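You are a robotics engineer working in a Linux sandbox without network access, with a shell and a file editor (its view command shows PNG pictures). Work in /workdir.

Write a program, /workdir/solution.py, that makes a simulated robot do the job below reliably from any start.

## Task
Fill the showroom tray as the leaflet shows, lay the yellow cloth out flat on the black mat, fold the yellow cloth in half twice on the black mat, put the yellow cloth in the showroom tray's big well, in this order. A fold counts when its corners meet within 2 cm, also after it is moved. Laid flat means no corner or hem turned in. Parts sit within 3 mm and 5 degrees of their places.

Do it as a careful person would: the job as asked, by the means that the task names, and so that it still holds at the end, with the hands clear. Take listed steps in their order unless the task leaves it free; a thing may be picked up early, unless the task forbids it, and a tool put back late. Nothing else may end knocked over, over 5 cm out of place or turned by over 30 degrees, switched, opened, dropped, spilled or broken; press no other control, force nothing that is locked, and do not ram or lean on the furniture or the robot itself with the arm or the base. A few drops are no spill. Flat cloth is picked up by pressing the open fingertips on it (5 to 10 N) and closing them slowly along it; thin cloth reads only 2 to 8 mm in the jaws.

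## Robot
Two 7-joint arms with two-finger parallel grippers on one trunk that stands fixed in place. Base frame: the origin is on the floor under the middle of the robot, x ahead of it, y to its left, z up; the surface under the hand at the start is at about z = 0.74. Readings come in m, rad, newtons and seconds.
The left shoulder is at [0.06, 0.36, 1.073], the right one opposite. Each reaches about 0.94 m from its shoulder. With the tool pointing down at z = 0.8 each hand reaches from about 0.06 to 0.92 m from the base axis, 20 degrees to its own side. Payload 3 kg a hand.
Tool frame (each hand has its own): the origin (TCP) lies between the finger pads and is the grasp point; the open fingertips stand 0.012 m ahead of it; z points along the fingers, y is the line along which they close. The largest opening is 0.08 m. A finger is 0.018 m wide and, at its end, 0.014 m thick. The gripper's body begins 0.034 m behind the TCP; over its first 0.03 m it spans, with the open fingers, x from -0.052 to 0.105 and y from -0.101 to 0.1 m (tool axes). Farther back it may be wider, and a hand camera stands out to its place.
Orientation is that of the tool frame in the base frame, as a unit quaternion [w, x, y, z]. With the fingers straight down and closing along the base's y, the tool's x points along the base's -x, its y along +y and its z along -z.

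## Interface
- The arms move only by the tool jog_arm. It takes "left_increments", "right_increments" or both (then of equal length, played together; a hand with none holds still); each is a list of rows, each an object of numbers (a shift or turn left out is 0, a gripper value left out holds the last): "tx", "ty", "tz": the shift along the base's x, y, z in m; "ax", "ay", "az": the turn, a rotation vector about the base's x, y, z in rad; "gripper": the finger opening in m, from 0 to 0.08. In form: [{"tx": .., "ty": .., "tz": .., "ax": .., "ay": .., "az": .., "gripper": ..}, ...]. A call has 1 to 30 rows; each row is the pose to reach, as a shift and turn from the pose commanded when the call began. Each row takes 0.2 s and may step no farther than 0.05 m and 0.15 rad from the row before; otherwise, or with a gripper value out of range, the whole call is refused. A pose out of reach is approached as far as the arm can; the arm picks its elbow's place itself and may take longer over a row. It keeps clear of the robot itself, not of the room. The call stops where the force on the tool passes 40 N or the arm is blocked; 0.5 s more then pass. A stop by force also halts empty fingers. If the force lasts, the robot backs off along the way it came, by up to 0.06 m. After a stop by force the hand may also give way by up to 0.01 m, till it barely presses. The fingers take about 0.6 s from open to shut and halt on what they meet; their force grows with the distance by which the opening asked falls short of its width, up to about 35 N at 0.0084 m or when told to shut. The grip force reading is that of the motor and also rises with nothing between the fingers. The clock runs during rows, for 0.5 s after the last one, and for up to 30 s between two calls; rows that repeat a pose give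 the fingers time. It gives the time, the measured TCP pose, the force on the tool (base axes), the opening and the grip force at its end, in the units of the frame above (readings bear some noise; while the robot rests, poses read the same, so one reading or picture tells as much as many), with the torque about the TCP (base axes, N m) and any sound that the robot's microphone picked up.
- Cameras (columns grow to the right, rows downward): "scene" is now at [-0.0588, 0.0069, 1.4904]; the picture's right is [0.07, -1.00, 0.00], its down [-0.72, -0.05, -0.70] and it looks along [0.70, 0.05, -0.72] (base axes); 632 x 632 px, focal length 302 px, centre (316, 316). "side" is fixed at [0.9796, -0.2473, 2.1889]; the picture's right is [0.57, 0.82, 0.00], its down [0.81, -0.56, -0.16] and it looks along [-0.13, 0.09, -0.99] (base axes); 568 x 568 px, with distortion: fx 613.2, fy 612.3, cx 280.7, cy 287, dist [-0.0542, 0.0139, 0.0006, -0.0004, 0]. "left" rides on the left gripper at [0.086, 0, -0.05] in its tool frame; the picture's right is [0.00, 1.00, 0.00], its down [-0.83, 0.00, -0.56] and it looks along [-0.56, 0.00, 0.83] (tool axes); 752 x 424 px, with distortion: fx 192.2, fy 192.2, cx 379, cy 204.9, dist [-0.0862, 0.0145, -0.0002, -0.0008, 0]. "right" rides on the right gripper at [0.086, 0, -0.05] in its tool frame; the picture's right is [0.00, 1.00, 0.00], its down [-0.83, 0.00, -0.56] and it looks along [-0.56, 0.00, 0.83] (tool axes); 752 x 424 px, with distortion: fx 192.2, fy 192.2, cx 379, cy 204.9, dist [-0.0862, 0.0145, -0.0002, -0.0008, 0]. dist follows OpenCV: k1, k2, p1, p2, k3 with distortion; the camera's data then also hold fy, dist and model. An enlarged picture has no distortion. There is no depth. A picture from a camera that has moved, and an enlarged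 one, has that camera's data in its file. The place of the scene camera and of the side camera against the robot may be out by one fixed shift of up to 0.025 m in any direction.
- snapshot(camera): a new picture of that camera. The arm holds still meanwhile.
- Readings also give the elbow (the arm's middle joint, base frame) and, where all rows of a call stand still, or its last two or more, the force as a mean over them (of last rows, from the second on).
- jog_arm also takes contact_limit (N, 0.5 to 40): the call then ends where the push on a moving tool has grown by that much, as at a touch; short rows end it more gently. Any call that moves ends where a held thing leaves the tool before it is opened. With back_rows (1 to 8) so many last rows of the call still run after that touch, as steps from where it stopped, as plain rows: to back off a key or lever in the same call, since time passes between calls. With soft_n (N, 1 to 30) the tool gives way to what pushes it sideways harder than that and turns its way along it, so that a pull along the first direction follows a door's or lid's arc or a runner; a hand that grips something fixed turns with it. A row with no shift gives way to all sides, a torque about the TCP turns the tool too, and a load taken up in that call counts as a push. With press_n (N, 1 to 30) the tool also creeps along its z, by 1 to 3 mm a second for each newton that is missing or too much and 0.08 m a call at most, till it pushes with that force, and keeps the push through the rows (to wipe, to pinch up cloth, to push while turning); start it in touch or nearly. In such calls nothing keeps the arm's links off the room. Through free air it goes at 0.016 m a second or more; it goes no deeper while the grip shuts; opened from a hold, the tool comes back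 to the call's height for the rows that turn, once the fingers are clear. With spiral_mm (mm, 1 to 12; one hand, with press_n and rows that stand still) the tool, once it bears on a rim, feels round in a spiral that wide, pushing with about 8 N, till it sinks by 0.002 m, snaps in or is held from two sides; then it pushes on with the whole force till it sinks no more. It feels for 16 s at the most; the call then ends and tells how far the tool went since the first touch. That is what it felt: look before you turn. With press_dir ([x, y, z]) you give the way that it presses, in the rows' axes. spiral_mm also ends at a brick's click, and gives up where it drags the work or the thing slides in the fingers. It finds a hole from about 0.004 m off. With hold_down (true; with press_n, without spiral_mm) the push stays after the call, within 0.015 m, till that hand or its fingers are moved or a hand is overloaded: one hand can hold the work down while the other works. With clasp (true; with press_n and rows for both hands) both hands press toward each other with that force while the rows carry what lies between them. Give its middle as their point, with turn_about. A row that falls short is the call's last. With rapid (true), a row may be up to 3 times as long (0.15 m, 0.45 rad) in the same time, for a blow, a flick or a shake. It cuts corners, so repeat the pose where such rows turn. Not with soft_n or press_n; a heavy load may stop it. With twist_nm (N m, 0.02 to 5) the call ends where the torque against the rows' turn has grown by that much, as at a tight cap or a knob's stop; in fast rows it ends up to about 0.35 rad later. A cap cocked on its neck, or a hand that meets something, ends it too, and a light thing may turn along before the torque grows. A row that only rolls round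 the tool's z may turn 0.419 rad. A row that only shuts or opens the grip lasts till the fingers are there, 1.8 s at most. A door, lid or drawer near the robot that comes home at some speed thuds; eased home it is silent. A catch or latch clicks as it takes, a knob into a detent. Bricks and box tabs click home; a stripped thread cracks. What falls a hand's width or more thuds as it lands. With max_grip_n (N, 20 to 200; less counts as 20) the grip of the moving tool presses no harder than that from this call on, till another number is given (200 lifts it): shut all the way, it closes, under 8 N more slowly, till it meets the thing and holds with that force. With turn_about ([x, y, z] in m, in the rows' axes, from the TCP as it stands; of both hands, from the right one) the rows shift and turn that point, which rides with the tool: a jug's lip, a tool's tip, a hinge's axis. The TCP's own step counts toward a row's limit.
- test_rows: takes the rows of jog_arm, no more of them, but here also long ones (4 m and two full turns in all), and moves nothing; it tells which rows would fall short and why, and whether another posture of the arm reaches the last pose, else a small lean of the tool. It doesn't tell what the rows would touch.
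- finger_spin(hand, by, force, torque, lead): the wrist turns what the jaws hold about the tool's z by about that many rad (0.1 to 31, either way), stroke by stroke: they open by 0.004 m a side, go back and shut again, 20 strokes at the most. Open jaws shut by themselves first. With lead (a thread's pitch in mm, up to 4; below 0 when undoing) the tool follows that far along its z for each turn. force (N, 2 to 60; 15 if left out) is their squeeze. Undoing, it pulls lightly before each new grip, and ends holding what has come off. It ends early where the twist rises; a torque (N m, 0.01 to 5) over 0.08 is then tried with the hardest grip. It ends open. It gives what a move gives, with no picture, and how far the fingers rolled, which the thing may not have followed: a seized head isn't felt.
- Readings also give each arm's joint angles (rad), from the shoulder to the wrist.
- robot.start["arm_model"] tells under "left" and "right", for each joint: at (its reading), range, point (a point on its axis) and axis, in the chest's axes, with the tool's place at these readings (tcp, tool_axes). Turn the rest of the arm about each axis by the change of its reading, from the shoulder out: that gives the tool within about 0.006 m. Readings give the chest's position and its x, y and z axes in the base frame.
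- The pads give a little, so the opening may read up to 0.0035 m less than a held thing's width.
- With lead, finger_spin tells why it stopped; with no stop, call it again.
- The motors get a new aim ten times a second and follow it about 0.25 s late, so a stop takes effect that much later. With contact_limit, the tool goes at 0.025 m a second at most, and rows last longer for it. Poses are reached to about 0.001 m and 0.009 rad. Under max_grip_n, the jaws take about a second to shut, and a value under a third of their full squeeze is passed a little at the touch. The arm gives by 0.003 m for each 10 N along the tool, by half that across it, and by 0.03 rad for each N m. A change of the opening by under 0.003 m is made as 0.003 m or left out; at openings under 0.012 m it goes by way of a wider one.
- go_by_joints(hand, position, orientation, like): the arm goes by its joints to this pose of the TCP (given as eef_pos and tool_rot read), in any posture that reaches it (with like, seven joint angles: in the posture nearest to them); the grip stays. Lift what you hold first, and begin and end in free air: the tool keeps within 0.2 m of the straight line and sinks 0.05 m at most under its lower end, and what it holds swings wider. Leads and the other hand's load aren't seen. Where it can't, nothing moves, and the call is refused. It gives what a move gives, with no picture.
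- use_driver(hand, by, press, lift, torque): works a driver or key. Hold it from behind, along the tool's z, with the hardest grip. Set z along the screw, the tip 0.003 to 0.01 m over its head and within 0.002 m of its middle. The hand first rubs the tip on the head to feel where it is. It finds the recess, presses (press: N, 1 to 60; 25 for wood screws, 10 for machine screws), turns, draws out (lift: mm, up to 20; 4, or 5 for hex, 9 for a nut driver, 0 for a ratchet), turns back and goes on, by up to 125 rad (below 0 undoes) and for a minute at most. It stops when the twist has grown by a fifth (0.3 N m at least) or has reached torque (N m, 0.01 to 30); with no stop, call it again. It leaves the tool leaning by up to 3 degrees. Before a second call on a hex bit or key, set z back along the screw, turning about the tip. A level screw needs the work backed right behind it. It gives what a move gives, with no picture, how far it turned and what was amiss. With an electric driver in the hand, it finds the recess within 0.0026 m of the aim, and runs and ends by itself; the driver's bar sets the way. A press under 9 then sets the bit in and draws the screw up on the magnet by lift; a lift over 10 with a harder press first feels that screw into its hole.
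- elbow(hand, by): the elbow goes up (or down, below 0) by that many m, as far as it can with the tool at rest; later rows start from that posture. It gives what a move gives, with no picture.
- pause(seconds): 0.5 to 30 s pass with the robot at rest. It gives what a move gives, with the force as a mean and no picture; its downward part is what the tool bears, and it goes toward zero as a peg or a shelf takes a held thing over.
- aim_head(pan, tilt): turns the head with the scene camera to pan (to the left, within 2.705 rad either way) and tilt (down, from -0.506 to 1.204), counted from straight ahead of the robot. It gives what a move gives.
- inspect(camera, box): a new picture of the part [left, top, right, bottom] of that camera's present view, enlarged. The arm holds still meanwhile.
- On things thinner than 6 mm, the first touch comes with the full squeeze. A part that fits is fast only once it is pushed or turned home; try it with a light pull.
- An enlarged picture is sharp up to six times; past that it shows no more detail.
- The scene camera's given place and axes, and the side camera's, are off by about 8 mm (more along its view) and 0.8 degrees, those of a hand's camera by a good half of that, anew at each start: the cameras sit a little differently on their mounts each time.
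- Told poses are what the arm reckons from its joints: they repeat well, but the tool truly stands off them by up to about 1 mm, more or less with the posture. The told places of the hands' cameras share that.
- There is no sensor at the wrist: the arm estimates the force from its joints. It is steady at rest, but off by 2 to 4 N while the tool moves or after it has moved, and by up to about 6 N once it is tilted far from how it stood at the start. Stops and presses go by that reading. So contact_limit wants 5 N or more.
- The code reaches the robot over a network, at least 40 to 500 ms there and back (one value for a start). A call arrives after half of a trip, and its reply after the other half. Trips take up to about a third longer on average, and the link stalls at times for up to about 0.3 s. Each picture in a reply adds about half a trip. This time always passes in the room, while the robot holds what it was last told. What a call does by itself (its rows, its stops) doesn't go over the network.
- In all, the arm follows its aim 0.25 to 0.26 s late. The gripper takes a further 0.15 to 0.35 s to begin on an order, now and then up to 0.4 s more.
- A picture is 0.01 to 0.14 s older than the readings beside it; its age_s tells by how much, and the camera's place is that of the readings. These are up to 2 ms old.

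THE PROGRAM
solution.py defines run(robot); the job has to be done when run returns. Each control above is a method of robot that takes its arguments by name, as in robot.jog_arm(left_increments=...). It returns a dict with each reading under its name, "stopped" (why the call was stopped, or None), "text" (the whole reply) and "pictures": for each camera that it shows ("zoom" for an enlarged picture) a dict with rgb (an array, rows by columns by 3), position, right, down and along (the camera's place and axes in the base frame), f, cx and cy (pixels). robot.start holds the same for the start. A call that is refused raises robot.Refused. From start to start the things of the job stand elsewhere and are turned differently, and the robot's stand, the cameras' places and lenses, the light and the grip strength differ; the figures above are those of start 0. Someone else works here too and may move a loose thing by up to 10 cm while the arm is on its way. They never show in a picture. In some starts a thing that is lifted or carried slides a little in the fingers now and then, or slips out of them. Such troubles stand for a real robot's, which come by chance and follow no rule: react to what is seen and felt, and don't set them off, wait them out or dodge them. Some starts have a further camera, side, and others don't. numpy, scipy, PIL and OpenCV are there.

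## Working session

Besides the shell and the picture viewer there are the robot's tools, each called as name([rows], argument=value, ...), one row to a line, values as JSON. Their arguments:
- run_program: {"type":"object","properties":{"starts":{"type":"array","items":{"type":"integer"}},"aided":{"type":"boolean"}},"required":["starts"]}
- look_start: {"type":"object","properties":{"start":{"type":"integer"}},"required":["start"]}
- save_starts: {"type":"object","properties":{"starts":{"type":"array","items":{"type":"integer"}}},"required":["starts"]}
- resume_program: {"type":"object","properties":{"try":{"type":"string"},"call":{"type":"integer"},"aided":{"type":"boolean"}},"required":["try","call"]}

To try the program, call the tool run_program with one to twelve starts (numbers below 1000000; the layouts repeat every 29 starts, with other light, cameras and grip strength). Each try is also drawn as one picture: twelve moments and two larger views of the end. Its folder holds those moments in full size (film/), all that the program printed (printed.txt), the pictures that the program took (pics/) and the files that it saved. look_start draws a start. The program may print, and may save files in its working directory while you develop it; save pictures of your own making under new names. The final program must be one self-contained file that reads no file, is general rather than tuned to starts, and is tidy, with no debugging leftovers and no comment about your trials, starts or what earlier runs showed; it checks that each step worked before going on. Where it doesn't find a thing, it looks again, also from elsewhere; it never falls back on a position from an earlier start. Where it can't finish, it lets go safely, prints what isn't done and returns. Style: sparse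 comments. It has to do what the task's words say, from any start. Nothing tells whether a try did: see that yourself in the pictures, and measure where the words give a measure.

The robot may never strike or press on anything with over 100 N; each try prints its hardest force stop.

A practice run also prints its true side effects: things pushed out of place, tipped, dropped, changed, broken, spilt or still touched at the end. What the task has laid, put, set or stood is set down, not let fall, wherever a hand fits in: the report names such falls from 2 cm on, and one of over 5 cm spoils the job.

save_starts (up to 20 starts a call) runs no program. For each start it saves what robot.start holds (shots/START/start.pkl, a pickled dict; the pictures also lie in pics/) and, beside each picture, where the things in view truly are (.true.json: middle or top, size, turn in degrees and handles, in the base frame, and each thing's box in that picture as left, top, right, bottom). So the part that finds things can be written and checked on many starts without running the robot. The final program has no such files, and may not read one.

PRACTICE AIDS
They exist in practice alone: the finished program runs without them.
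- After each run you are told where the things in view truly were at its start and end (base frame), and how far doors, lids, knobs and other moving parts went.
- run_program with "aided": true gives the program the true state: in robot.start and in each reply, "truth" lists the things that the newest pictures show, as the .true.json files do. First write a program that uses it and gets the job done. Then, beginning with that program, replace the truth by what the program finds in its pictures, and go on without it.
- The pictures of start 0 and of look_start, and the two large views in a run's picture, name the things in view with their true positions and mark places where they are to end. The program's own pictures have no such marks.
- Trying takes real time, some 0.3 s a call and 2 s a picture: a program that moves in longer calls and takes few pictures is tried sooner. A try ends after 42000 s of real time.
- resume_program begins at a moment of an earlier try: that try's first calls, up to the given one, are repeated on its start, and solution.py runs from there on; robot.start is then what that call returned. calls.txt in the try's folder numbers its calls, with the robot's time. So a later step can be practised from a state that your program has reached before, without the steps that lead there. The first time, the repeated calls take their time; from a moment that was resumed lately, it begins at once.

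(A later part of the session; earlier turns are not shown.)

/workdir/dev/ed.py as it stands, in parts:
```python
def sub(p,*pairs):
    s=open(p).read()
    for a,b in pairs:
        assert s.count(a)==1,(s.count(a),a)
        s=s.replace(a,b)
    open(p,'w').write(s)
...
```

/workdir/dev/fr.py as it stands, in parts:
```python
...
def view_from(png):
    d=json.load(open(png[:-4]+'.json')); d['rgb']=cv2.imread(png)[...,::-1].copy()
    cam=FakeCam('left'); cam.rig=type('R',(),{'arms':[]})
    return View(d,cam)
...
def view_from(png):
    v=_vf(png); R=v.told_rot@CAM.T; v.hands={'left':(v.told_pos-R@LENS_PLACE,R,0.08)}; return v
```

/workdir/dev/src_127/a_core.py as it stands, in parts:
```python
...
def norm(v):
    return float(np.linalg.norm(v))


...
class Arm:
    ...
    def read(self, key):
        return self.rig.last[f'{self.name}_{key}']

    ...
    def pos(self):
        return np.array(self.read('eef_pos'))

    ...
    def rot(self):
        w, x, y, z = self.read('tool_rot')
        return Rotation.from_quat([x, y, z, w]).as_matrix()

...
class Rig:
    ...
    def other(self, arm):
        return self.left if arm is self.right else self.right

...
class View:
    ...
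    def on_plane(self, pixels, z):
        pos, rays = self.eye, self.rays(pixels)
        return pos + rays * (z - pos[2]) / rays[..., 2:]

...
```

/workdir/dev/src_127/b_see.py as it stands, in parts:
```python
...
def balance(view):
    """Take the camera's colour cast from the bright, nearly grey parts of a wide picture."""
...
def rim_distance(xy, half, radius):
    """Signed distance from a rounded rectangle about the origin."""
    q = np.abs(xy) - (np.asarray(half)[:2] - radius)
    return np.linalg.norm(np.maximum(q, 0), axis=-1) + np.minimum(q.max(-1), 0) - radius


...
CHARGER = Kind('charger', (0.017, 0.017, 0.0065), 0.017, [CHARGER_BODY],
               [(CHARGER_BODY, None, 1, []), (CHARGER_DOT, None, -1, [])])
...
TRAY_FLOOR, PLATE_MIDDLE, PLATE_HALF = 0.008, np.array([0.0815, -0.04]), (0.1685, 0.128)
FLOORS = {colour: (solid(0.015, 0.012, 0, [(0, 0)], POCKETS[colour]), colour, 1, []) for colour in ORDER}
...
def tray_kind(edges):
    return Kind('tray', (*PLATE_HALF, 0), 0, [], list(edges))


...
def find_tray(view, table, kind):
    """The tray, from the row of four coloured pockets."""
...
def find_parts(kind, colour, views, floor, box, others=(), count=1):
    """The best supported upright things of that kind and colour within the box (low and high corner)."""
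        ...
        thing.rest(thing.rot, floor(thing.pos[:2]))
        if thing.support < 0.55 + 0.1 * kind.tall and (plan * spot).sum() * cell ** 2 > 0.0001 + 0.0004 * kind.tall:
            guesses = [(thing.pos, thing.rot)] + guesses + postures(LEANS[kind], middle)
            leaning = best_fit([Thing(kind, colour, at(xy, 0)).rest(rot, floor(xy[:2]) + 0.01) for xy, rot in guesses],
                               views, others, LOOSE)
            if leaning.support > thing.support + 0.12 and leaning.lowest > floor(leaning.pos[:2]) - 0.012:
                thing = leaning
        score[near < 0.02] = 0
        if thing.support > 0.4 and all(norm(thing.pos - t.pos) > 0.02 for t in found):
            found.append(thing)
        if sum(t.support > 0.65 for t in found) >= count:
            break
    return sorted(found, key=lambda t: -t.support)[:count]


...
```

```bash
cd /workdir && ls runs | tail -15 && d=$(ls -d runs/127_*263*) && ls $d && cat $d/printed.txt && wc -l $d/calls.txt && cat dev/fr.py && cat dev/sheet.py
```

```text
126_start259
126_start260
126_start261
127_start252
127_start262
127_start263
127_start264
127_start265
127_start266
127_start267
127_start268
127_start269
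127_start270
127_start271
127_start272
calls.txt
film
film.png
pics
printed.txt
solution.py
Not done: fill the showroom tray; lay the cloth flat, fold it twice and put it in the big well (no way to get at the charger)
517 runs/127_start263/calls.txt
exec(open('/workdir/dev/off.py').read())
sys.path.insert(0,'/workdir/dev')
import stages
def view_from(png):
    d=json.load(open(png[:-4]+'.json')); d['rgb']=cv2.imread(png)[...,::-1].copy()
    cam=FakeCam('left'); cam.rig=type('R',(),{'arms':[]})
    return View(d,cam)
CAM=np.array([[0,1,0],[-0.829,0,-0.559],[-0.559,0,0.829]]).T
_vf=view_from
def view_from(png):
    v=_vf(png); R=v.told_rot@CAM.T; v.hands={'left':(v.told_pos-R@LENS_PLACE,R,0.08)}; return v
import sys,glob,cv2,numpy as np,json
run,a,b,w=sys.argv[2],int(sys.argv[3]),int(sys.argv[4]),int(sys.argv[5])
T=[]
for p in sorted(glob.glob(run+'/pics/*_zoom.png'),key=lambda p:int(p.split('/')[-1].split('_')[0])):
    n=int(p.split('/')[-1].split('_')[0])
    if a<=n<=b:
        im=cv2.imread(p); h=w*3//4; s=min(w/im.shape[1],h/im.shape[0]); im=cv2.resize(im,None,fx=s,fy=s,interpolation=cv2.INTER_AREA)[:h,:w]
        t=np.zeros((h,w,3),np.uint8); t[:im.shape[0],:im.shape[1]]=im; cv2.putText(t,str(n),(2,13),0,0.5,(0,255,255),2); cv2.putText(t,str(n),(2,13),0,0.5,(0,0,255),1); T.append(t)
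n=1800//w
while len(T)%n: T.append(0*T[0])
cv2.imwrite(sys.argv[1],np.vstack([np.hstack(T[i:i+n]) for i in range(0,len(T),n)]))
```

```bash
cd /workdir && d=runs/127_start263 && sed -n 1,3p $d/calls.txt | cut -c1-300 && sed -n 125,225p $d/calls.txt | cut -c1-220; ls $d/pics | grep png | tr '\n' ' ' | cut -c1-3000
```

```text
1 3.1 s jog_arm
2 4.8 s jog_arm
3 5.0 s snapshot
125 222.2 s inspect
126 223.6 s jog_arm
127 223.7 s inspect
128 226.4 s jog_arm
129 226.5 s snapshot
130 226.7 s inspect
131 230.6 s jog_arm
132 232.3 s jog_arm
133 234.0 s jog_arm
134 236.8 s jog_arm
135 236.9 s inspect
136 238.9 s jog_arm
137 240.3 s jog_arm
138 242.1 s jog_arm
139 243.7 s jog_arm
140 243.8 s inspect
141 249.2 s jog_arm
142 250.5 s jog_arm
143 250.6 s snapshot
144 250.9 s inspect
145 253.8 s jog_arm
146 255.7 s jog_arm
147 257.3 s jog_arm
148 262.8 s jog_arm
149 262.9 s inspect
150 264.5 s jog_arm
151 266.8 s jog_arm
152 268.2 s jog_arm
153 269.5 s jog_arm
154 269.6 s inspect
155 274.8 s jog_arm
156 278.3 s jog_arm
157 278.4 s snapshot
158 278.7 s inspect
159 282.9 s jog_arm
160 284.4 s jog_arm
161 285.9 s jog_arm
162 287.8 s jog_arm
163 289.5 s jog_arm
164 290.9 s jog_arm
165 292.3 s jog_arm
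166 292.4 s inspect
167 294.0 s jog_arm
168 294.1 s inspect
169 297.1 s jog_arm
170 297.2 s inspect
171 299.9 s jog_arm
172 300.0 s inspect
173 303.3 s jog_arm
174 303.4 s inspect
175 306.2 s jog_arm
176 306.4 s snapshot
177 306.6 s inspect
178 310.4 s jog_arm
179 312.2 s jog_arm
180 313.3 s jog_arm
181 314.6 s jog_arm
182 314.7 s inspect
183 316.0 s jog_arm
184 317.4 s jog_arm
185 319.1 s jog_arm
186 320.5 s jog_arm
187 320.7 s inspect
188 323.3 s jog_arm
189 323.4 s inspect
190 325.1 s jog_arm
191 325.2 s inspect
192 329.9 s jog_arm
193 331.1 s jog_arm
194 331.2 s inspect
195 334.7 s jog_arm
196 334.8 s snapshot
197 335.1 s inspect
198 339.4 s jog_arm
199 341.1 s jog_arm
200 342.6 s jog_arm
201 344.4 s jog_arm
202 344.6 s inspect
203 346.3 s jog_arm
204 347.6 s jog_arm
205 349.0 s jog_arm
206 350.5 s jog_arm
207 350.6 s inspect
208 354.0 s jog_arm
209 354.1 s snapshot
210 354.4 s inspect
211 356.5 s jog_arm
212 357.7 s jog_arm
213 359.4 s jog_arm
214 365.8 s jog_arm
215 366.0 s inspect
216 367.7 s jog_arm
217 369.9 s jog_arm
218 371.8 s jog_arm
219 372.8 s jog_arm
220 373.0 s inspect
221 377.2 s jog_arm
222 377.3 s snapshot
223 377.6 s inspect
224 381.9 s jog_arm
225 383.7 s jog_arm
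000_left.png 000_right.png 000_scene.png 000_side.png 003_right.png 014_zoom.png 016_zoom.png 018_zoom.png 021_zoom.png 023_zoom.png 026_zoom.png 028_zoom.png 032_right.png 034_right.png 037_zoom.png 039_zoom.png 041_zoom.png 044_zoom.png 046_zoom.png 049_zoom.png 051_zoom.png 054_zoom.png 056_zoom.png 058_zoom.png 061_zoom.png 064_zoom.png 066_zoom.png 069_zoom.png 071_zoom.png 074_left.png 075_zoom.png 078_zoom.png 080_zoom.png 083_zoom.png 085_right.png 086_zoom.png 087_zoom.png 094_zoom.png 100_zoom.png 104_right.png 105_zoom.png 112_zoom.png 114_zoom.png 118_right.png 119_zoom.png 125_zoom.png 131_zoom.png 135_right.png 136_zoom.png 143_zoom.png 146_zoom.png 152_zoom.png 154_zoom.png 156_right.png 157_zoom.png 163_zoom.png 169_zoom.png 172_right.png 173_zoom.png 179_zoom.png 184_zoom.png 188_right.png 189_zoom.png 198_zoom.png 200_zoom.png 202_zoom.png 204_zoom.png 206_zoom.png 209_right.png 210_zoom.png 215_zoom.png 220_zoom.png 223_zoom.png 225_zoom.png 228_zoom.png 230_right.png 231_zoom.png 237_zoom.png 242_zoom.png 244_right.png 245_zoom.png 251_zoom.png 256_zoom.png 258_right.png 259_zoom.png 266_zoom.png 272_zoom.png 274_right.png 275_zoom.png 281_zoom.png 287_zoom.png 289_right.png 290_zoom.png 295_zoom.png 301_zoom.png 303_right.png 304_zoom.png 309_zoom.png 315_zoom.png 317_right.png 318_zoom.png 326_zoom.png 328_zoom.png 331_zoom.png 334_right.png 335_zoom.png 340_zoom.png 346_zoom.png 348_right.png 349_zoom.png 354_zoom.png 359_zoom.png 362_right.png 363_zoom.png 368_zoom.png 373_zoom.png 376_zoom.png 380_right.png 381_zoom.png 386_zoom.png 391_zoom.png 393_right.png 394_zoom.png 400_zoom.png 405_zoom.png 407_right.png 408_zoom.png 413_zoom.png 418_zoom.png 420_right.png 421_zoom.png 427_zoom.png 432_zoom.png 434_right.png 435_zoom.png 440_zoom.png 446_zoom.png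 448_right.png 449_zoom.png 456_zoom.png 458_zoom.png 460_right.png 461_zoom.png 466_zoom.png 471_zoom.png 474_zoom.png 476_zoom.png 478_zoom.png 480_zoom.png 482_zoom.png 484_zoom.png 486_zoom.png 488_zoom.png 490_right.png 491_zoom.png 496_zoom.png 501_zoom.png 503_zoom.png 505_zoom.png 508_zoom.png 510_zoom.png 512_zoom.png 514_zoom.png 516_zoom.png 518_zoom.png 525_zoom.png 527_zoom.png 529_zoom.png 531_zoom.png 533_zoom.png 541_zoom.png 543_zoom.png 550_zoom.png 552_zoom.png 554_zoom.png 556_zoom.png 558_zoom.png 566_zoom.png 568_zoom.png 
```

```bash
cd /workdir && cat dev/off.py; cat dev/far.py; cat src/a_core.py
```

```text
import json,glob,sys,pickle,os,time
sys.path.insert(0,'/workdir')
for _f in sorted(glob.glob('/workdir/src/*.py')): exec(compile(open(_f).read(),_f,'exec'))
from dev.mont import mont
from dev.truth import things as true_things
np.set_printoptions(precision=4,suppress=True,linewidth=170)
class FakeCam:
    def __init__(s,name): s.name=name; s.mount=np.zeros(6); s.gain=np.ones(3); s.arm=None if name=='scene' else name
def unpack(d,cams):
    v=View.__new__(View); vars(v).update({k:x for k,x in d.items() if k not in('png','name','mount','gain')})
    v.rgb=cv2.imdecode(d['png'],1); v.tints={}
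    v.camera=cams.setdefault(d['name'],FakeCam(d['name'])); v.saved=(d['mount'],d['gain']); v.camera.mount,v.camera.gain=d['mount'].copy(),d['gain'].copy(); return v
def views_of(run):
    cams={}
    return [(t,unpack(d,cams)) for t,d in pickle.load(open(f'/workdir/runs/{run}/views.pkl','rb'))],cams
def draw(v,things,crop=None):
    im=v.rgb[...,::-1].copy(); S=16
    for t in things:
        for pts in [e[0] for e in t.kind.edges]+t.kind.bodies[1:]:
            h=cv2.convexHull((v.project(t.world(pts))*S).astype(np.int32)); cv2.polylines(im,[h],True,(0,255,255),1,cv2.LINE_AA,4)
    c=cv2.findContours(hand_mask(v),0,1)[0]; cv2.drawContours(im,c,-1,(255,0,255),1)
    return im
KINDS={'pack':PACK,'head':WATCH,'charger':CHARGER,'bottle':BOTTLE}
def truth_parts(ts):
    out=[]
    for t in ts:
        k=KINDS.get(t['name'].split()[-1])
        if k:
            p=np.array(t['centre']); 
            if t.get('tilt',0)==0 and abs(p[2]-0.74-k.half[2])<0.0011: p[2]=0.74+k.half[2]
            out.append(Thing(k,{CHARGER:'blue',BOTTLE:'sky'}.get(k,t['name'].split()[0]),p,math.radians(t['yaw'])))
    return out
exec(open('/workdir/dev/fr.py').read())
class FR: start=pickle.load(open('/workdir/shots/0/start.pkl','rb'))
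rig=Rig(FR); room=Room(rig)
room.tray=Thing(tray_kind(FLOORS.values()),'x',np.array([0.638,-0.335,0.748])); room.mat=Thing(MAT,'black',np.array([0.73,0.24,0.742]))
rig.last=dict(rig.last,left_eef_pos=[0.6,0.55,0.98])
def leaflet_of(run,tray):
    pngs=sorted(glob.glob(run+'/pics/*_right.png'),key=lambda p:int(p.split('/')[-1].split('_')[0]))[:5]
    vs=[v for v in map(view_from,pngs) if abs(v.eye[2]-1.028)<0.01 and abs(v.eye[0]-tray.pos[0]-0.1)<0.01]
    return find_leaflet(vs[:2],tray,0.74)
"""Fill the showroom tray, lay the cloth flat, fold it twice and put it in the big well."""
import collections
import copy
import itertools
import math

import cv2
import numpy as np
from scipy import ndimage, optimize
from scipy.spatial.transform import Rotation

UP = np.array([0.0, 0.0, 1.0])
TIP = 0.012


class Trouble(Exception):
    """A step failed and could not be made good."""


def norm(v):
    return float(np.linalg.norm(v))


def unit(v):
    return np.asarray(v, float) / max(norm(v), 1e-12)


def wrap(a, period=2 * math.pi):
    return (a + period / 2) % period - period / 2


def heading(v):
    return math.atan2(v[1], v[0])


def along(a):
    return np.array([math.cos(a), math.sin(a)])


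def perp(v):
    return np.array([-v[1], v[0]])


def at(xy, z):
    return np.array([xy[0], xy[1], z], float)


def lattice(*axes):
    return np.array(list(itertools.product(*axes)), float)


def rot_z(a):
    c, s = math.cos(a), math.sin(a)
    return np.array([[c, -s, 0], [s, c, 0], [0, 0, 1.0]])


def rot_vec(v):
    return cv2.Rodrigues(np.asarray(v, float))[0]


def tool_rot(angles):
    """Yaw of the camera side, pitch of the fingers toward that side, roll along the jaws."""
    euler = np.reshape(angles, (-1, 3)) * [1, -1, 1] + [0, 0, math.pi]
    return Rotation.from_euler('ZYX', euler).as_matrix().reshape(*np.shape(angles), 3)


def row_count(change, speed):
    return max(1, math.ceil(max(norm(change[:3]) / (0.2 * speed), np.abs(change[3:]).sum() / 0.135)))


def moved(pose, shift, up=0.0):
    return pose + np.r_[shift, up, 0, 0, 0]


def raised(pose, by):
    return moved(pose, (0, 0), by)


def level(pose, z):
    return raised(pose, z - pose[2])


def tool_angles(rot, near_yaw):
    yaw = math.atan2(rot[1, 0], rot[0, 0])
    return np.array([near_yaw + wrap(yaw - near_yaw), math.asin(np.clip(rot[2, 0], -1, 1)),
                     math.atan2(-rot[2, 1], -rot[2, 2])])


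# ---------------------------------------------------------------- arms

class Arm:
    def __init__(self, rig, name):
        self.rig, self.name = rig, name
        self.side = 1 if name == 'left' else -1
        model = rig.robot.start['arm_model'][name]
        points = np.array(model['point'])
        self.shoulder = points[0] + rig.robot.start['chest position']
        self.stretch = norm(points[3] - points[0]) + norm(points[4] - points[3])
        tool_z = np.array(model['tool_axes'])[:, 2]
        hand = np.array(model['tcp']) - points[5]
        self.hand_length = abs(float(hand @ tool_z))
        self.hand_offset = math.sqrt(hand @ hand - self.hand_length ** 2)
        self.angles = np.array([self.side * math.pi, 0, 0])
        self.opening = 0.08

    def read(self, key):
        return self.rig.last[f'{self.name}_{key}']

    @property
    def pos(self):
        return np.array(self.read('eef_pos'))

    @property
    def rot(self):
        w, x, y, z = self.read('tool_rot')
        return Rotation.from_quat([x, y, z, w]).as_matrix()

    @property
    def width(self):
        return self.read('grip_width')

    @property
    def pose(self):
        return np.r_[self.pos, self.angles]

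    @property
    def lost(self):
        """Whether the last move ended because the held thing left this hand."""
        reason = self.rig.last['stopped'] or ''
        return 'left the tool' in reason and f'{self.name} hand' in reason

    def azimuth(self, p):
        out = np.asarray(p)[..., :2] - self.shoulder[:2]
        return np.arctan2(out[..., 1], out[..., 0])

    def wrist(self, poses):
        axis = tool_rot(poses[..., 3:])[..., 2]
        back = poses[..., :3] - self.hand_length * axis
        out = back - self.shoulder
        out = out - (out * axis).sum(-1, keepdims=True) * axis
        return back - self.hand_offset * out / np.linalg.norm(out, axis=-1, keepdims=True)

    def slack(self, poses):
        """Reach to spare at these poses (position and angles), in m; below 0 also past the wrist's range."""
        poses = np.asarray(poses, float)
        turn = self.side * (poses[..., 3] - self.azimuth(poses))
        spare = self.stretch - np.linalg.norm(self.wrist(poses) - self.shoulder, axis=-1)
        return np.where((turn < -0.35) | (turn > 5.0), -1.0, spare)

    def bend(self, poses):
        """About how far the wrist is bent down at these poses; where it comes straight, the elbow swings out."""
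        poses = np.asarray(poses, float)
        out = self.wrist(poses) - self.shoulder
        far = np.linalg.norm(out, axis=-1)
        forearm = np.arccos(-out[..., 2] / far) - np.arccos(np.minimum(far / self.stretch, 1))
        return forearm - poses[..., 4] * np.cos(poses[..., 3] - self.azimuth(poses))

    def unwrap(self, poses):
        """The same poses, their yaws turned into the wrist's range."""
        poses = np.array(poses, float)
        azimuth = self.azimuth(poses)
        poses[..., 3] = azimuth + self.side * ((self.side * (poses[..., 3] - azimuth) + 0.8) % (2 * math.pi) - 0.8)
        return poses

    def settle(self, pose):
        """Go to a pose in free air by the joints, into the plain elbow-up posture."""
        p, angles, azimuth = pose[:3], pose[3:], self.azimuth(pose)
        x, y, z, w = Rotation.from_matrix(tool_rot(angles)).as_quat()
        like = [-self.side * azimuth, 0.6, 0, 1.6, 0, 1.0, self.side * (angles[0] - azimuth) - math.pi]
        reply = self.rig.robot.go_by_joints(hand=self.name, position=[float(v) for v in p],
                                            orientation=[w, x, y, z], like=[float(v) for v in like])
        self.angles = np.array(angles, float)
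        self.rig.note(reply)

    def go(self, *stops, **options):
        return self.rig.go({self: stops}, **options)

    def grip(self, opening, rows=3, **options):
        self.opening = opening
        return self.rig.jog({self: [{'gripper': opening}] * rows}, **options)


class Rig:
    def __init__(self, robot):
        self.robot = robot
        self.last = robot.start
        self.left, self.right = Arm(self, 'left'), Arm(self, 'right')
        self.arms = (self.left, self.right)
        self.note(robot.start)
        self.head = Camera(self, 'scene')
        for arm in self.arms:
            arm.camera = Camera(self, arm.name, arm)

    def note(self, reply):
        self.last = reply
        for arm in self.arms:
            arm.angles = tool_angles(arm.rot, arm.angles[0])
        return reply

    def other(self, arm):
        return self.left if arm is self.right else self.right

    def jog(self, rows, **options):
        return self.note(self.robot.jog_arm(**{f'{a.name}_increments': r for a, r in rows.items()}, **options))

    def pause(self, seconds):
        self.note(self.robot.pause(seconds=seconds))

    def go(self, stops, speed=0.22, opening=None, **options):
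        """Move each arm through its poses, in step with the other; tell whether they got there."""
        for arm in stops:
            if arm.read('elbow')[2] < arm.shoulder[2] - 0.1:
                self.note(self.robot.elbow(hand=arm.name, by=0.25))
        path = {arm: [arm.pose] for arm in stops}
        for ends in zip(*stops.values()):
            count = max(row_count(end - path[arm][-1], speed) for arm, end in zip(stops, ends))
            for arm, end in zip(stops, ends):
                path[arm] += list(np.linspace(path[arm][-1], end, count + 1)[1:])
        total = len(next(iter(path.values()))) - 1
        done = 0
        while done < total:
            count = min(30, total - done)
            while any(abs(path[a][done + k][3] - path[a][done][3]) > 2.6 for a in path for k in range(count + 1)):
                count -= 1
            rows = {arm: self.rows(arm, path[arm][done:done + count + 1], opening) for arm in path}
            reply = self.jog(rows, **options)
            if reply['stopped'] or 'out of reach' in reply['text']:
                return False
            done += count
        return True

    @staticmethod
    def rows(arm, poses, opening):
        p0, r0 = arm.pos, arm.rot
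        shift_lag = poses[0][:3] - p0
        turn_lag = Rotation.from_matrix(tool_rot(poses[0][3:]) @ r0.T).as_rotvec()
        if opening is not None:
            arm.opening = opening
        rows = []
        for k, pose in enumerate(poses[1:], 1):
            caught = min(1.0, k * 0.004 / max(norm(shift_lag), 1e-9), k * 0.01 / max(norm(turn_lag), 1e-9))
            shift = pose[:3] - p0 - (1 - caught) * shift_lag
            turn = Rotation.from_matrix(tool_rot(pose[3:]) @ r0.T @ rot_vec((caught - 1) * turn_lag)).as_rotvec()
            row = dict(zip(('tx', 'ty', 'tz', 'ax', 'ay', 'az'), map(float, np.r_[shift, turn])))
            if opening is not None:
                row['gripper'] = float(opening)
            rows.append(row)
        return rows


# ---------------------------------------------------------------- cameras

class View:
    """One picture; its camera's told place is corrected by that camera's mount error."""

    def __init__(self, data, camera):
        self.rgb, self.camera = data['rgb'], camera
        self.told_pos = np.array(data['position'], float)
        u, _, vt = np.linalg.svd(np.array([data['right'], data['down'], data['along']], float).T)
        self.told_rot = u @ vt
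        self.focal = np.array([data['f'], data.get('fy', data['f'])])
        self.centre = np.array([data['cx'], data['cy']]) - 0.5
        self.dist = np.array(data['dist'], float) if 'dist' in data else None
        self.size = np.array(self.rgb.shape[1::-1])
        self.hands = {arm.name: (arm.pos, arm.rot, arm.width) for arm in camera.rig.arms}
        self.tints = {}

    def pose(self):
        mount = self.camera.mount
        return self.told_pos + self.told_rot @ mount[:3], self.told_rot @ rot_vec(mount[3:])

    @property
    def eye(self):
        return self.pose()[0]

    def project(self, points):
        pos, rot = self.pose()
        q = (np.asarray(points, float) - pos) @ rot
        xy = q[..., :2] / np.maximum(q[..., 2:], 1e-3)
        if self.dist is not None:
            k1, k2, p1, p2, k3 = self.dist
            x, y = xy[..., 0], xy[..., 1]
            r2 = x * x + y * y
            k = 1 + r2 * (k1 + r2 * (k2 + r2 * k3))
            xy = np.stack([x * k + 2 * p1 * x * y + p2 * (r2 + 2 * x * x),
                           y * k + p1 * (r2 + 2 * y * y) + 2 * p2 * x * y], -1)
        return xy * self.focal + self.centre

    def rays(self, pixels):
        pixels = np.asarray(pixels, float)
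        xy = ((pixels - self.centre) / self.focal).reshape(-1, 1, 2)
        if self.dist is not None:
            xy = cv2.undistortPointsIter(xy, np.eye(3), self.dist, None, None,
                                         (cv2.TERM_CRITERIA_COUNT, 30, 0))
        return (np.c_[xy.reshape(-1, 2), np.ones(len(xy))] @ self.pose()[1].T).reshape(*pixels.shape[:-1], 3)

    def on_plane(self, pixels, z):
        pos, rays = self.eye, self.rays(pixels)
        return pos + rays * (z - pos[2]) / rays[..., 2:]

    def sees(self, pixels, margin=0):
        return np.all((pixels >= margin) & (pixels <= self.size - 1 - margin), -1)


class Camera:
    def __init__(self, rig, name, arm=None):
        self.rig, self.name, self.arm = rig, name, arm
        self.mount = np.zeros(6)
        self.gain = np.ones(3)
        pictures = rig.robot.start['pictures']
        self.whole = View(pictures[name], self) if name in pictures else None

    def snap(self):
        self.whole = View(self.rig.robot.snapshot(camera=self.name)['pictures'][self.name], self)
        return self.whole

    def expected(self):
        """The last whole view, moved to where the camera is now."""
        view = copy.copy(self.whole or self.snap())
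        if self.arm:
            pos, rot, _ = view.hands[self.name]
            turn = self.arm.rot @ rot.T
            view.told_pos, view.told_rot = self.arm.pos + turn @ (view.told_pos - pos), turn @ view.told_rot
        return view

    def zoom(self, points):
        """An enlarged picture that holds these points."""
        view = self.expected()
        pixels = np.clip(view.project(np.reshape(points, (-1, 3))), 0, view.size)
        half = np.maximum(np.ptp(pixels, axis=0) / 2, view.size / 14)
        middle = np.clip((pixels.max(0) + pixels.min(0)) / 2, view.size / 14, view.size * 13 / 14)
        box = np.r_[np.maximum(middle - half, 0), np.minimum(middle + half, view.size)]
        reply = self.rig.robot.inspect(camera=self.name, box=[int(v) for v in box])
        return View(reply['pictures']['zoom'], self)


def cube(centre, half):
    return np.asarray(centre) + np.array(list(itertools.product((-1, 1), repeat=3))) * half
```

```bash
cd /workdir && python3 dev/sheet.py /tmp/a263.png runs/127_start263 184 210 600
```

```text
(no output)
```

View /tmp/a263.png

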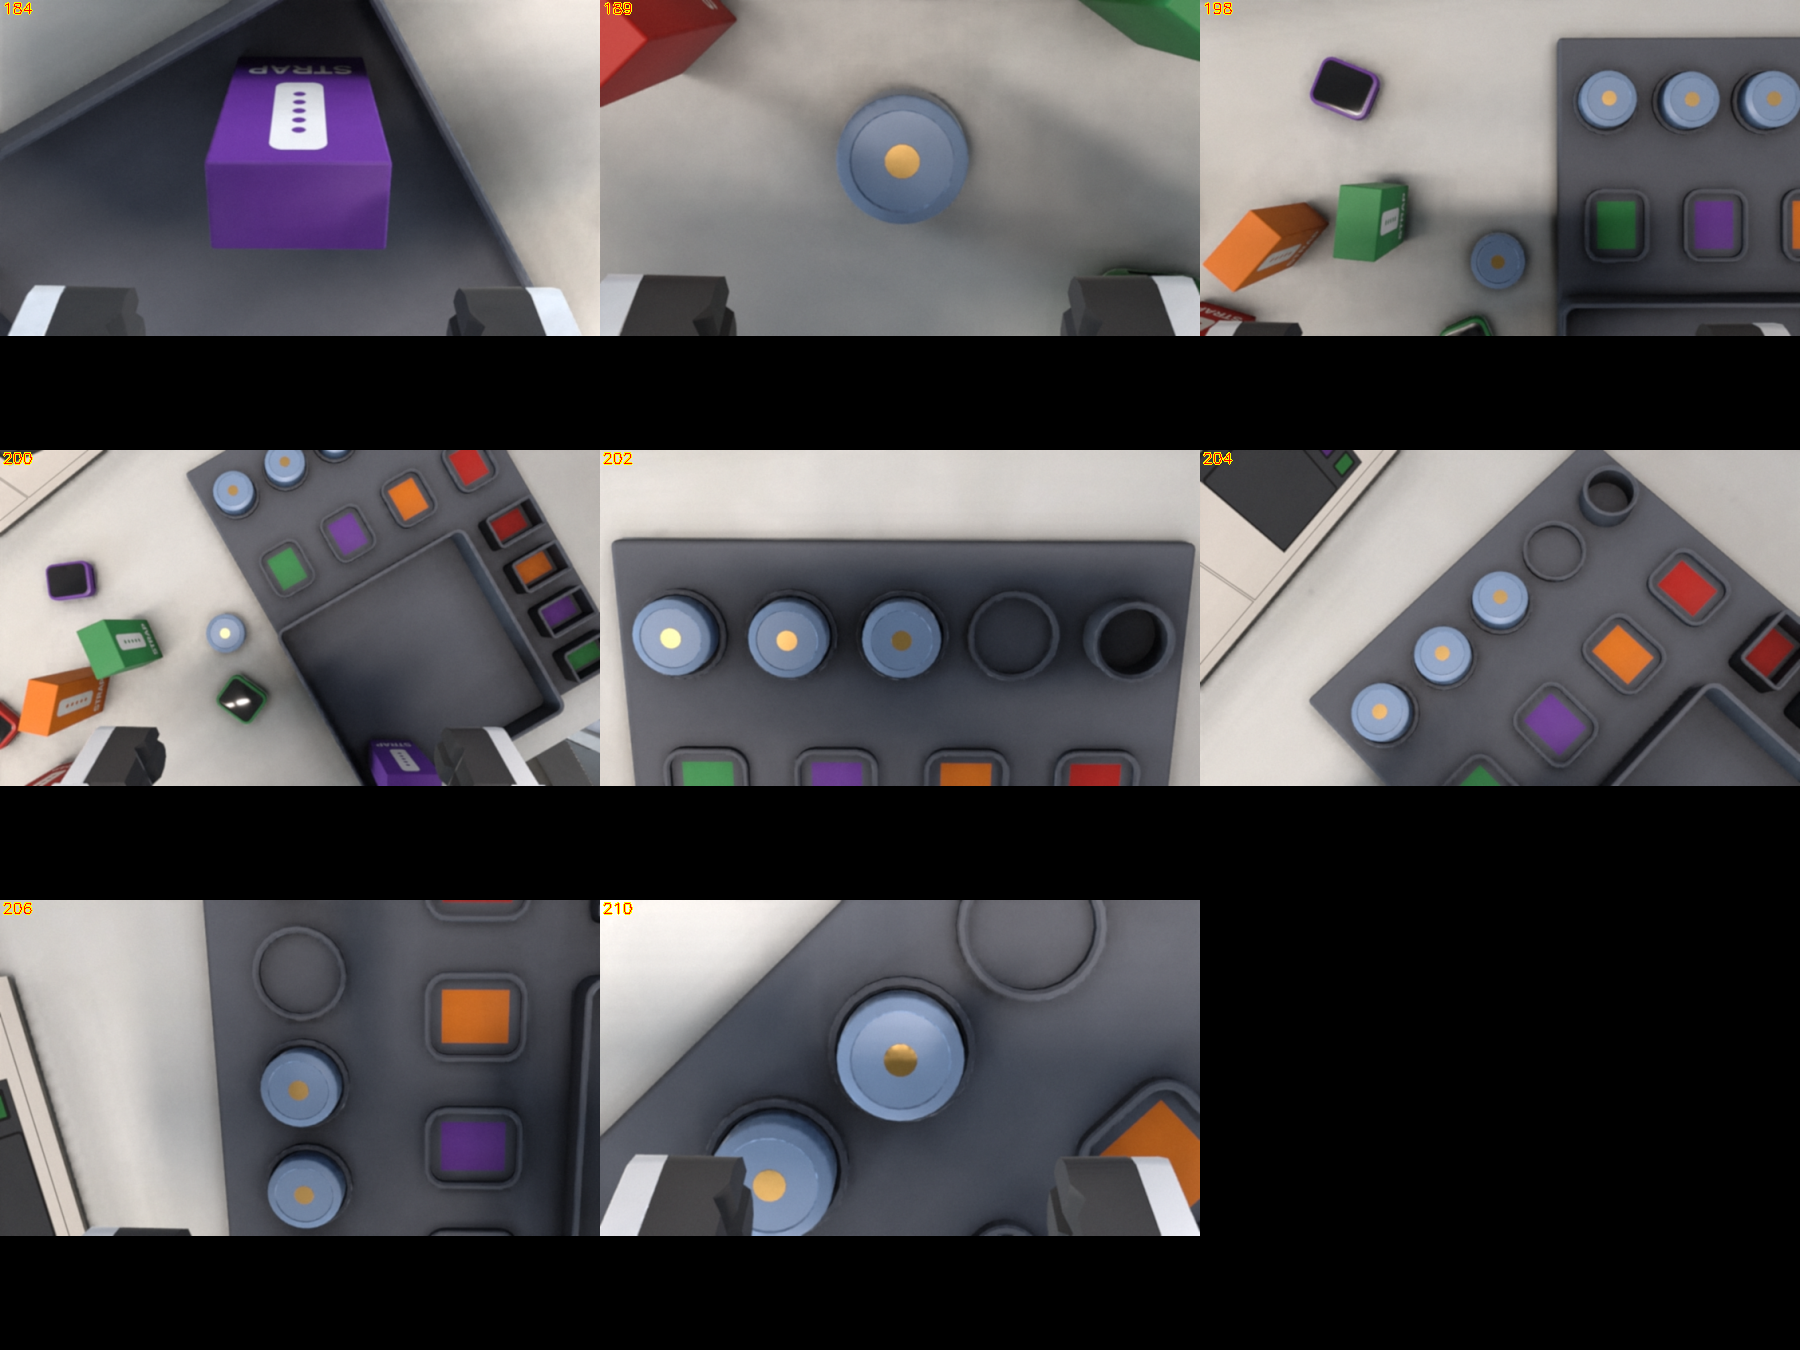

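```bash
cd /workdir && cat > /tmp/t263.py <<'E'
exec(open('/workdir/dev/fr.py').read())
run='runs/127_start263/pics/'
w=view_from(run+'003_right.png'); balance(w); print(w.camera.gain)
def V(n):
    v=view_from(run+n); v.camera.gain=w.camera.gain; return v
vs=[V('198_zoom.png'),V('200_zoom.png')]
tray=find_tray(w,0.74,tray_kind(FLOORS.values())); print(tray.pos,tray.yaw)
tray.pos[2]=0.748
def floor(xy): return 0.74+0.008*(rim_distance((xy-tray.pos[:2])@tray.rot[:2,:2]-PLATE_MIDDLE,PLATE_HALF,0)<0)
c=np.array([0.8,-0.22]); box=(c-0.17,c+0.17)
al=find_parts(CHARGER,'blue',vs,floor,box,[],4)
for t in al: print(t.pos,t.support,t.fallen)
seated=[t for t in al if floor(t.pos[:2])>0.745]
_bf=best_fit
def best_fit(g,*a,**k):
    p0=g[0].pos.copy(); t=_bf(g,*a,**k); print('   guess',p0,'->',t.pos,round(t.support,2),t.fallen); return t
for t in find_parts(CHARGER,'blue',vs,floor,box,seated,1): print('found',t.pos,t.support,t.fallen)
for n in ('198','200','202','204','206','189','143','146','152','154','157','163','169'):
    v=V(n+'_zoom.png'); print(n,v.eye, v.on_plane(v.size/2,0.75), v.hands['left'][0])
E
python3 /tmp/t263.py
```

```text
[1.0292 1.0149 0.9571]
[ 0.6794 -0.3364  0.7555] -0.003039507125797214
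[ 0.9014 -0.2729  0.761 ] 0.7278481 True
[ 0.9004 -0.3237  0.7614] 0.71428573 True
[ 0.7989 -0.204   0.7507] 0.64285713 True
[ 0.901  -0.375   0.7611] 0.6333333 True
   guess [ 0.7995 -0.204   0.7465] -> [ 0.7984 -0.2042  0.7465] 0.51 False
   guess [ 0.7984 -0.2042  0.7565] -> [ 0.7989 -0.204   0.7507] 0.64 True
   guess [ 0.918  -0.3645  0.7545] -> [ 0.9194 -0.3651  0.7545] 0.08 False
   guess [ 0.9194 -0.3651  0.7645] -> [ 0.9007 -0.374   0.7632] 0.61 True
   guess [ 0.8925 -0.255   0.7545] -> [ 0.8927 -0.2543  0.7545] 0.05 False
   guess [ 0.8927 -0.2543  0.7645] -> [ 0.9012 -0.2729  0.7611] 0.7 False
found [ 0.9012 -0.2729  0.7611] 0.70253164 False
198 [ 0.8545 -0.2078  1.0401] [ 0.8585 -0.2058  0.75  ] [ 0.8113 -0.2074  0.9505]
200 [ 0.7756 -0.2692  1.0395] [ 0.7789 -0.2696  0.75  ] [ 0.7383 -0.2479  0.9498]
202 [ 0.9563 -0.3705  0.9996] [ 0.9083 -0.3712  0.75  ] [ 0.8959 -0.3706  0.9206]
204 [ 0.8381 -0.3024  0.9998] [ 0.8942 -0.3691  0.75  ] [ 0.8179 -0.2817  0.9046]
206 [ 0.8387 -0.444   0.9993] [ 0.9028 -0.3839  0.75  ] [ 0.8385 -0.3841  0.9199]
189 [ 0.7909 -0.0777  0.9294] [ 0.7476 -0.1016  0.75  ] [ 0.7461 -0.1036  0.8444]
143 [ 0.943  -0.4174  0.8805] [ 0.8706 -0.3421  0.75  ] [ 0.8975 -0.372   0.8046]
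146 [ 0.7199 -0.4198  0.9021] [ 0.6635 -0.3596  0.75  ] [ 0.6849 -0.3844  0.816 ]
152 [ 0.7197 -0.4195  0.9414] [ 0.6884 -0.3844  0.75  ] [ 0.6847 -0.3842  0.8553]
154 [ 0.7716 -0.3723  1.0394] [ 0.7762 -0.3757  0.75  ] [ 0.7412 -0.3413  0.9499]
157 [ 0.7065 -0.4492  0.9218] [ 0.6907 -0.3871  0.75  ] [ 0.6904 -0.3879  0.8451]
163 [ 0.9424 -0.4173  0.8802] [ 0.8711 -0.3456  0.75  ] [ 0.8974 -0.3717  0.8041]
169 [ 0.9421 -0.4166  0.9312] [ 0.8994 -0.3716  0.75  ] [ 0.8972 -0.371   0.8551]
```

```bash
cd /workdir && python3 - <<'E'
import sys; sys.path.insert(0,'dev')
from ed import sub
sub('src/b_see.py',("""        if thing.support > 0.4 and all(norm(thing.pos - t.pos) > 0.02 for t in found):
""","""        known = any(norm(thing.pos - other.pos) < 0.01 for other in others)
        if thing.support > 0.4 and not known and all(norm(thing.pos - t.pos) > 0.02 for t in found):
"""))
E
python3 /tmp/t263.py | grep found; sed -n 100,126p runs/127_start263/calls.txt | tr '\n' ';'; echo; ls runs/127_start268/pics | grep png | tr '\n' ' '; python3 dev/sheet.py /tmp/a268.png runs/127_start268 130 400 300
```

```text
found [ 0.7989 -0.204   0.7507] 0.64285713 True
100 173.4 s jog_arm;101 176.9 s jog_arm;102 177.1 s inspect;103 178.7 s jog_arm;104 180.2 s jog_arm;105 181.6 s jog_arm;106 183.1 s jog_arm;107 183.2 s inspect;108 189.1 s jog_arm;109 192.7 s jog_arm;110 192.9 s snapshot;111 193.2 s inspect;112 197.5 s jog_arm;113 199.1 s jog_arm;114 200.8 s jog_arm;115 206.4 s jog_arm;116 210.9 s jog_arm;117 211.1 s inspect;118 212.3 s jog_arm;119 214.9 s jog_arm;120 215.1 s inspect;121 217.5 s jog_arm;122 218.9 s jog_arm;123 220.6 s jog_arm;124 222.0 s jog_arm;125 222.2 s inspect;126 223.6 s jog_arm;
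000_left.png 000_right.png 000_scene.png 000_side.png 003_right.png 013_zoom.png 016_zoom.png 018_zoom.png 020_zoom.png 023_zoom.png 025_zoom.png 027_zoom.png 032_right.png 034_right.png 036_zoom.png 039_zoom.png 041_zoom.png 043_zoom.png 045_zoom.png 048_zoom.png 050_zoom.png 053_zoom.png 055_zoom.png 058_left.png 059_zoom.png 062_zoom.png 064_zoom.png 067_zoom.png 069_right.png 070_zoom.png 077_zoom.png 083_zoom.png 087_right.png 088_zoom.png 094_zoom.png 100_zoom.png 104_right.png 105_zoom.png 114_zoom.png 120_zoom.png 124_right.png 125_zoom.png 131_zoom.png 136_zoom.png 140_right.png 141_zoom.png 148_zoom.png 153_zoom.png 157_right.png 158_zoom.png 165_zoom.png 170_zoom.png 174_right.png 175_zoom.png 183_zoom.png 185_zoom.png 187_right.png 188_zoom.png 194_zoom.png 199_zoom.png 201_zoom.png 203_zoom.png 206_zoom.png 208_zoom.png 210_right.png 211_zoom.png 216_zoom.png 222_zoom.png 224_right.png 225_zoom.png 231_zoom.png 236_zoom.png 238_right.png 239_zoom.png 248_zoom.png 250_zoom.png 252_zoom.png 254_zoom.png 256_zoom.png 259_right.png 260_zoom.png 266_zoom.png 272_zoom.png 274_zoom.png 277_right.png 278_zoom.png 283_zoom.png 289_zoom.png 292_right.png 293_zoom.png 298_zoom.png 304_zoom.png 306_right.png 307_zoom.png 312_zoom.png 317_zoom.png 319_right.png 320_zoom.png 326_zoom.png 331_zoom.png 333_right.png 334_zoom.png 340_zoom.png 345_zoom.png 348_right.png 349_zoom.png 356_zoom.png 359_zoom.png 362_zoom.png 367_zoom.png 371_zoom.png 373_right.png 374_zoom.png 380_zoom.png 385_zoom.png 387_zoom.png 389_zoom.png 391_zoom.png 394_zoom.png 406_zoom.png 418_zoom.png 430_zoom.png 442_zoom.png 452_zoom.png 479_zoom.png 493_zoom.png 494_zoom.png 510_zoom.png 522_zoom.png 533_zoom.png 546_zoom.png 557_zoom.png 570_zoom.png 581_zoom.png 591_zoom.png 602_zoom.png 616_zoom.png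 625_zoom.png 651_zoom.png 664_zoom.png 665_zoom.png 681_zoom.png 684_zoom.png 694_zoom.png 698_zoom.png 708_zoom.png 719_zoom.png 749_zoom.png 751_zoom.png 762_zoom.png 764_zoom.png 
```

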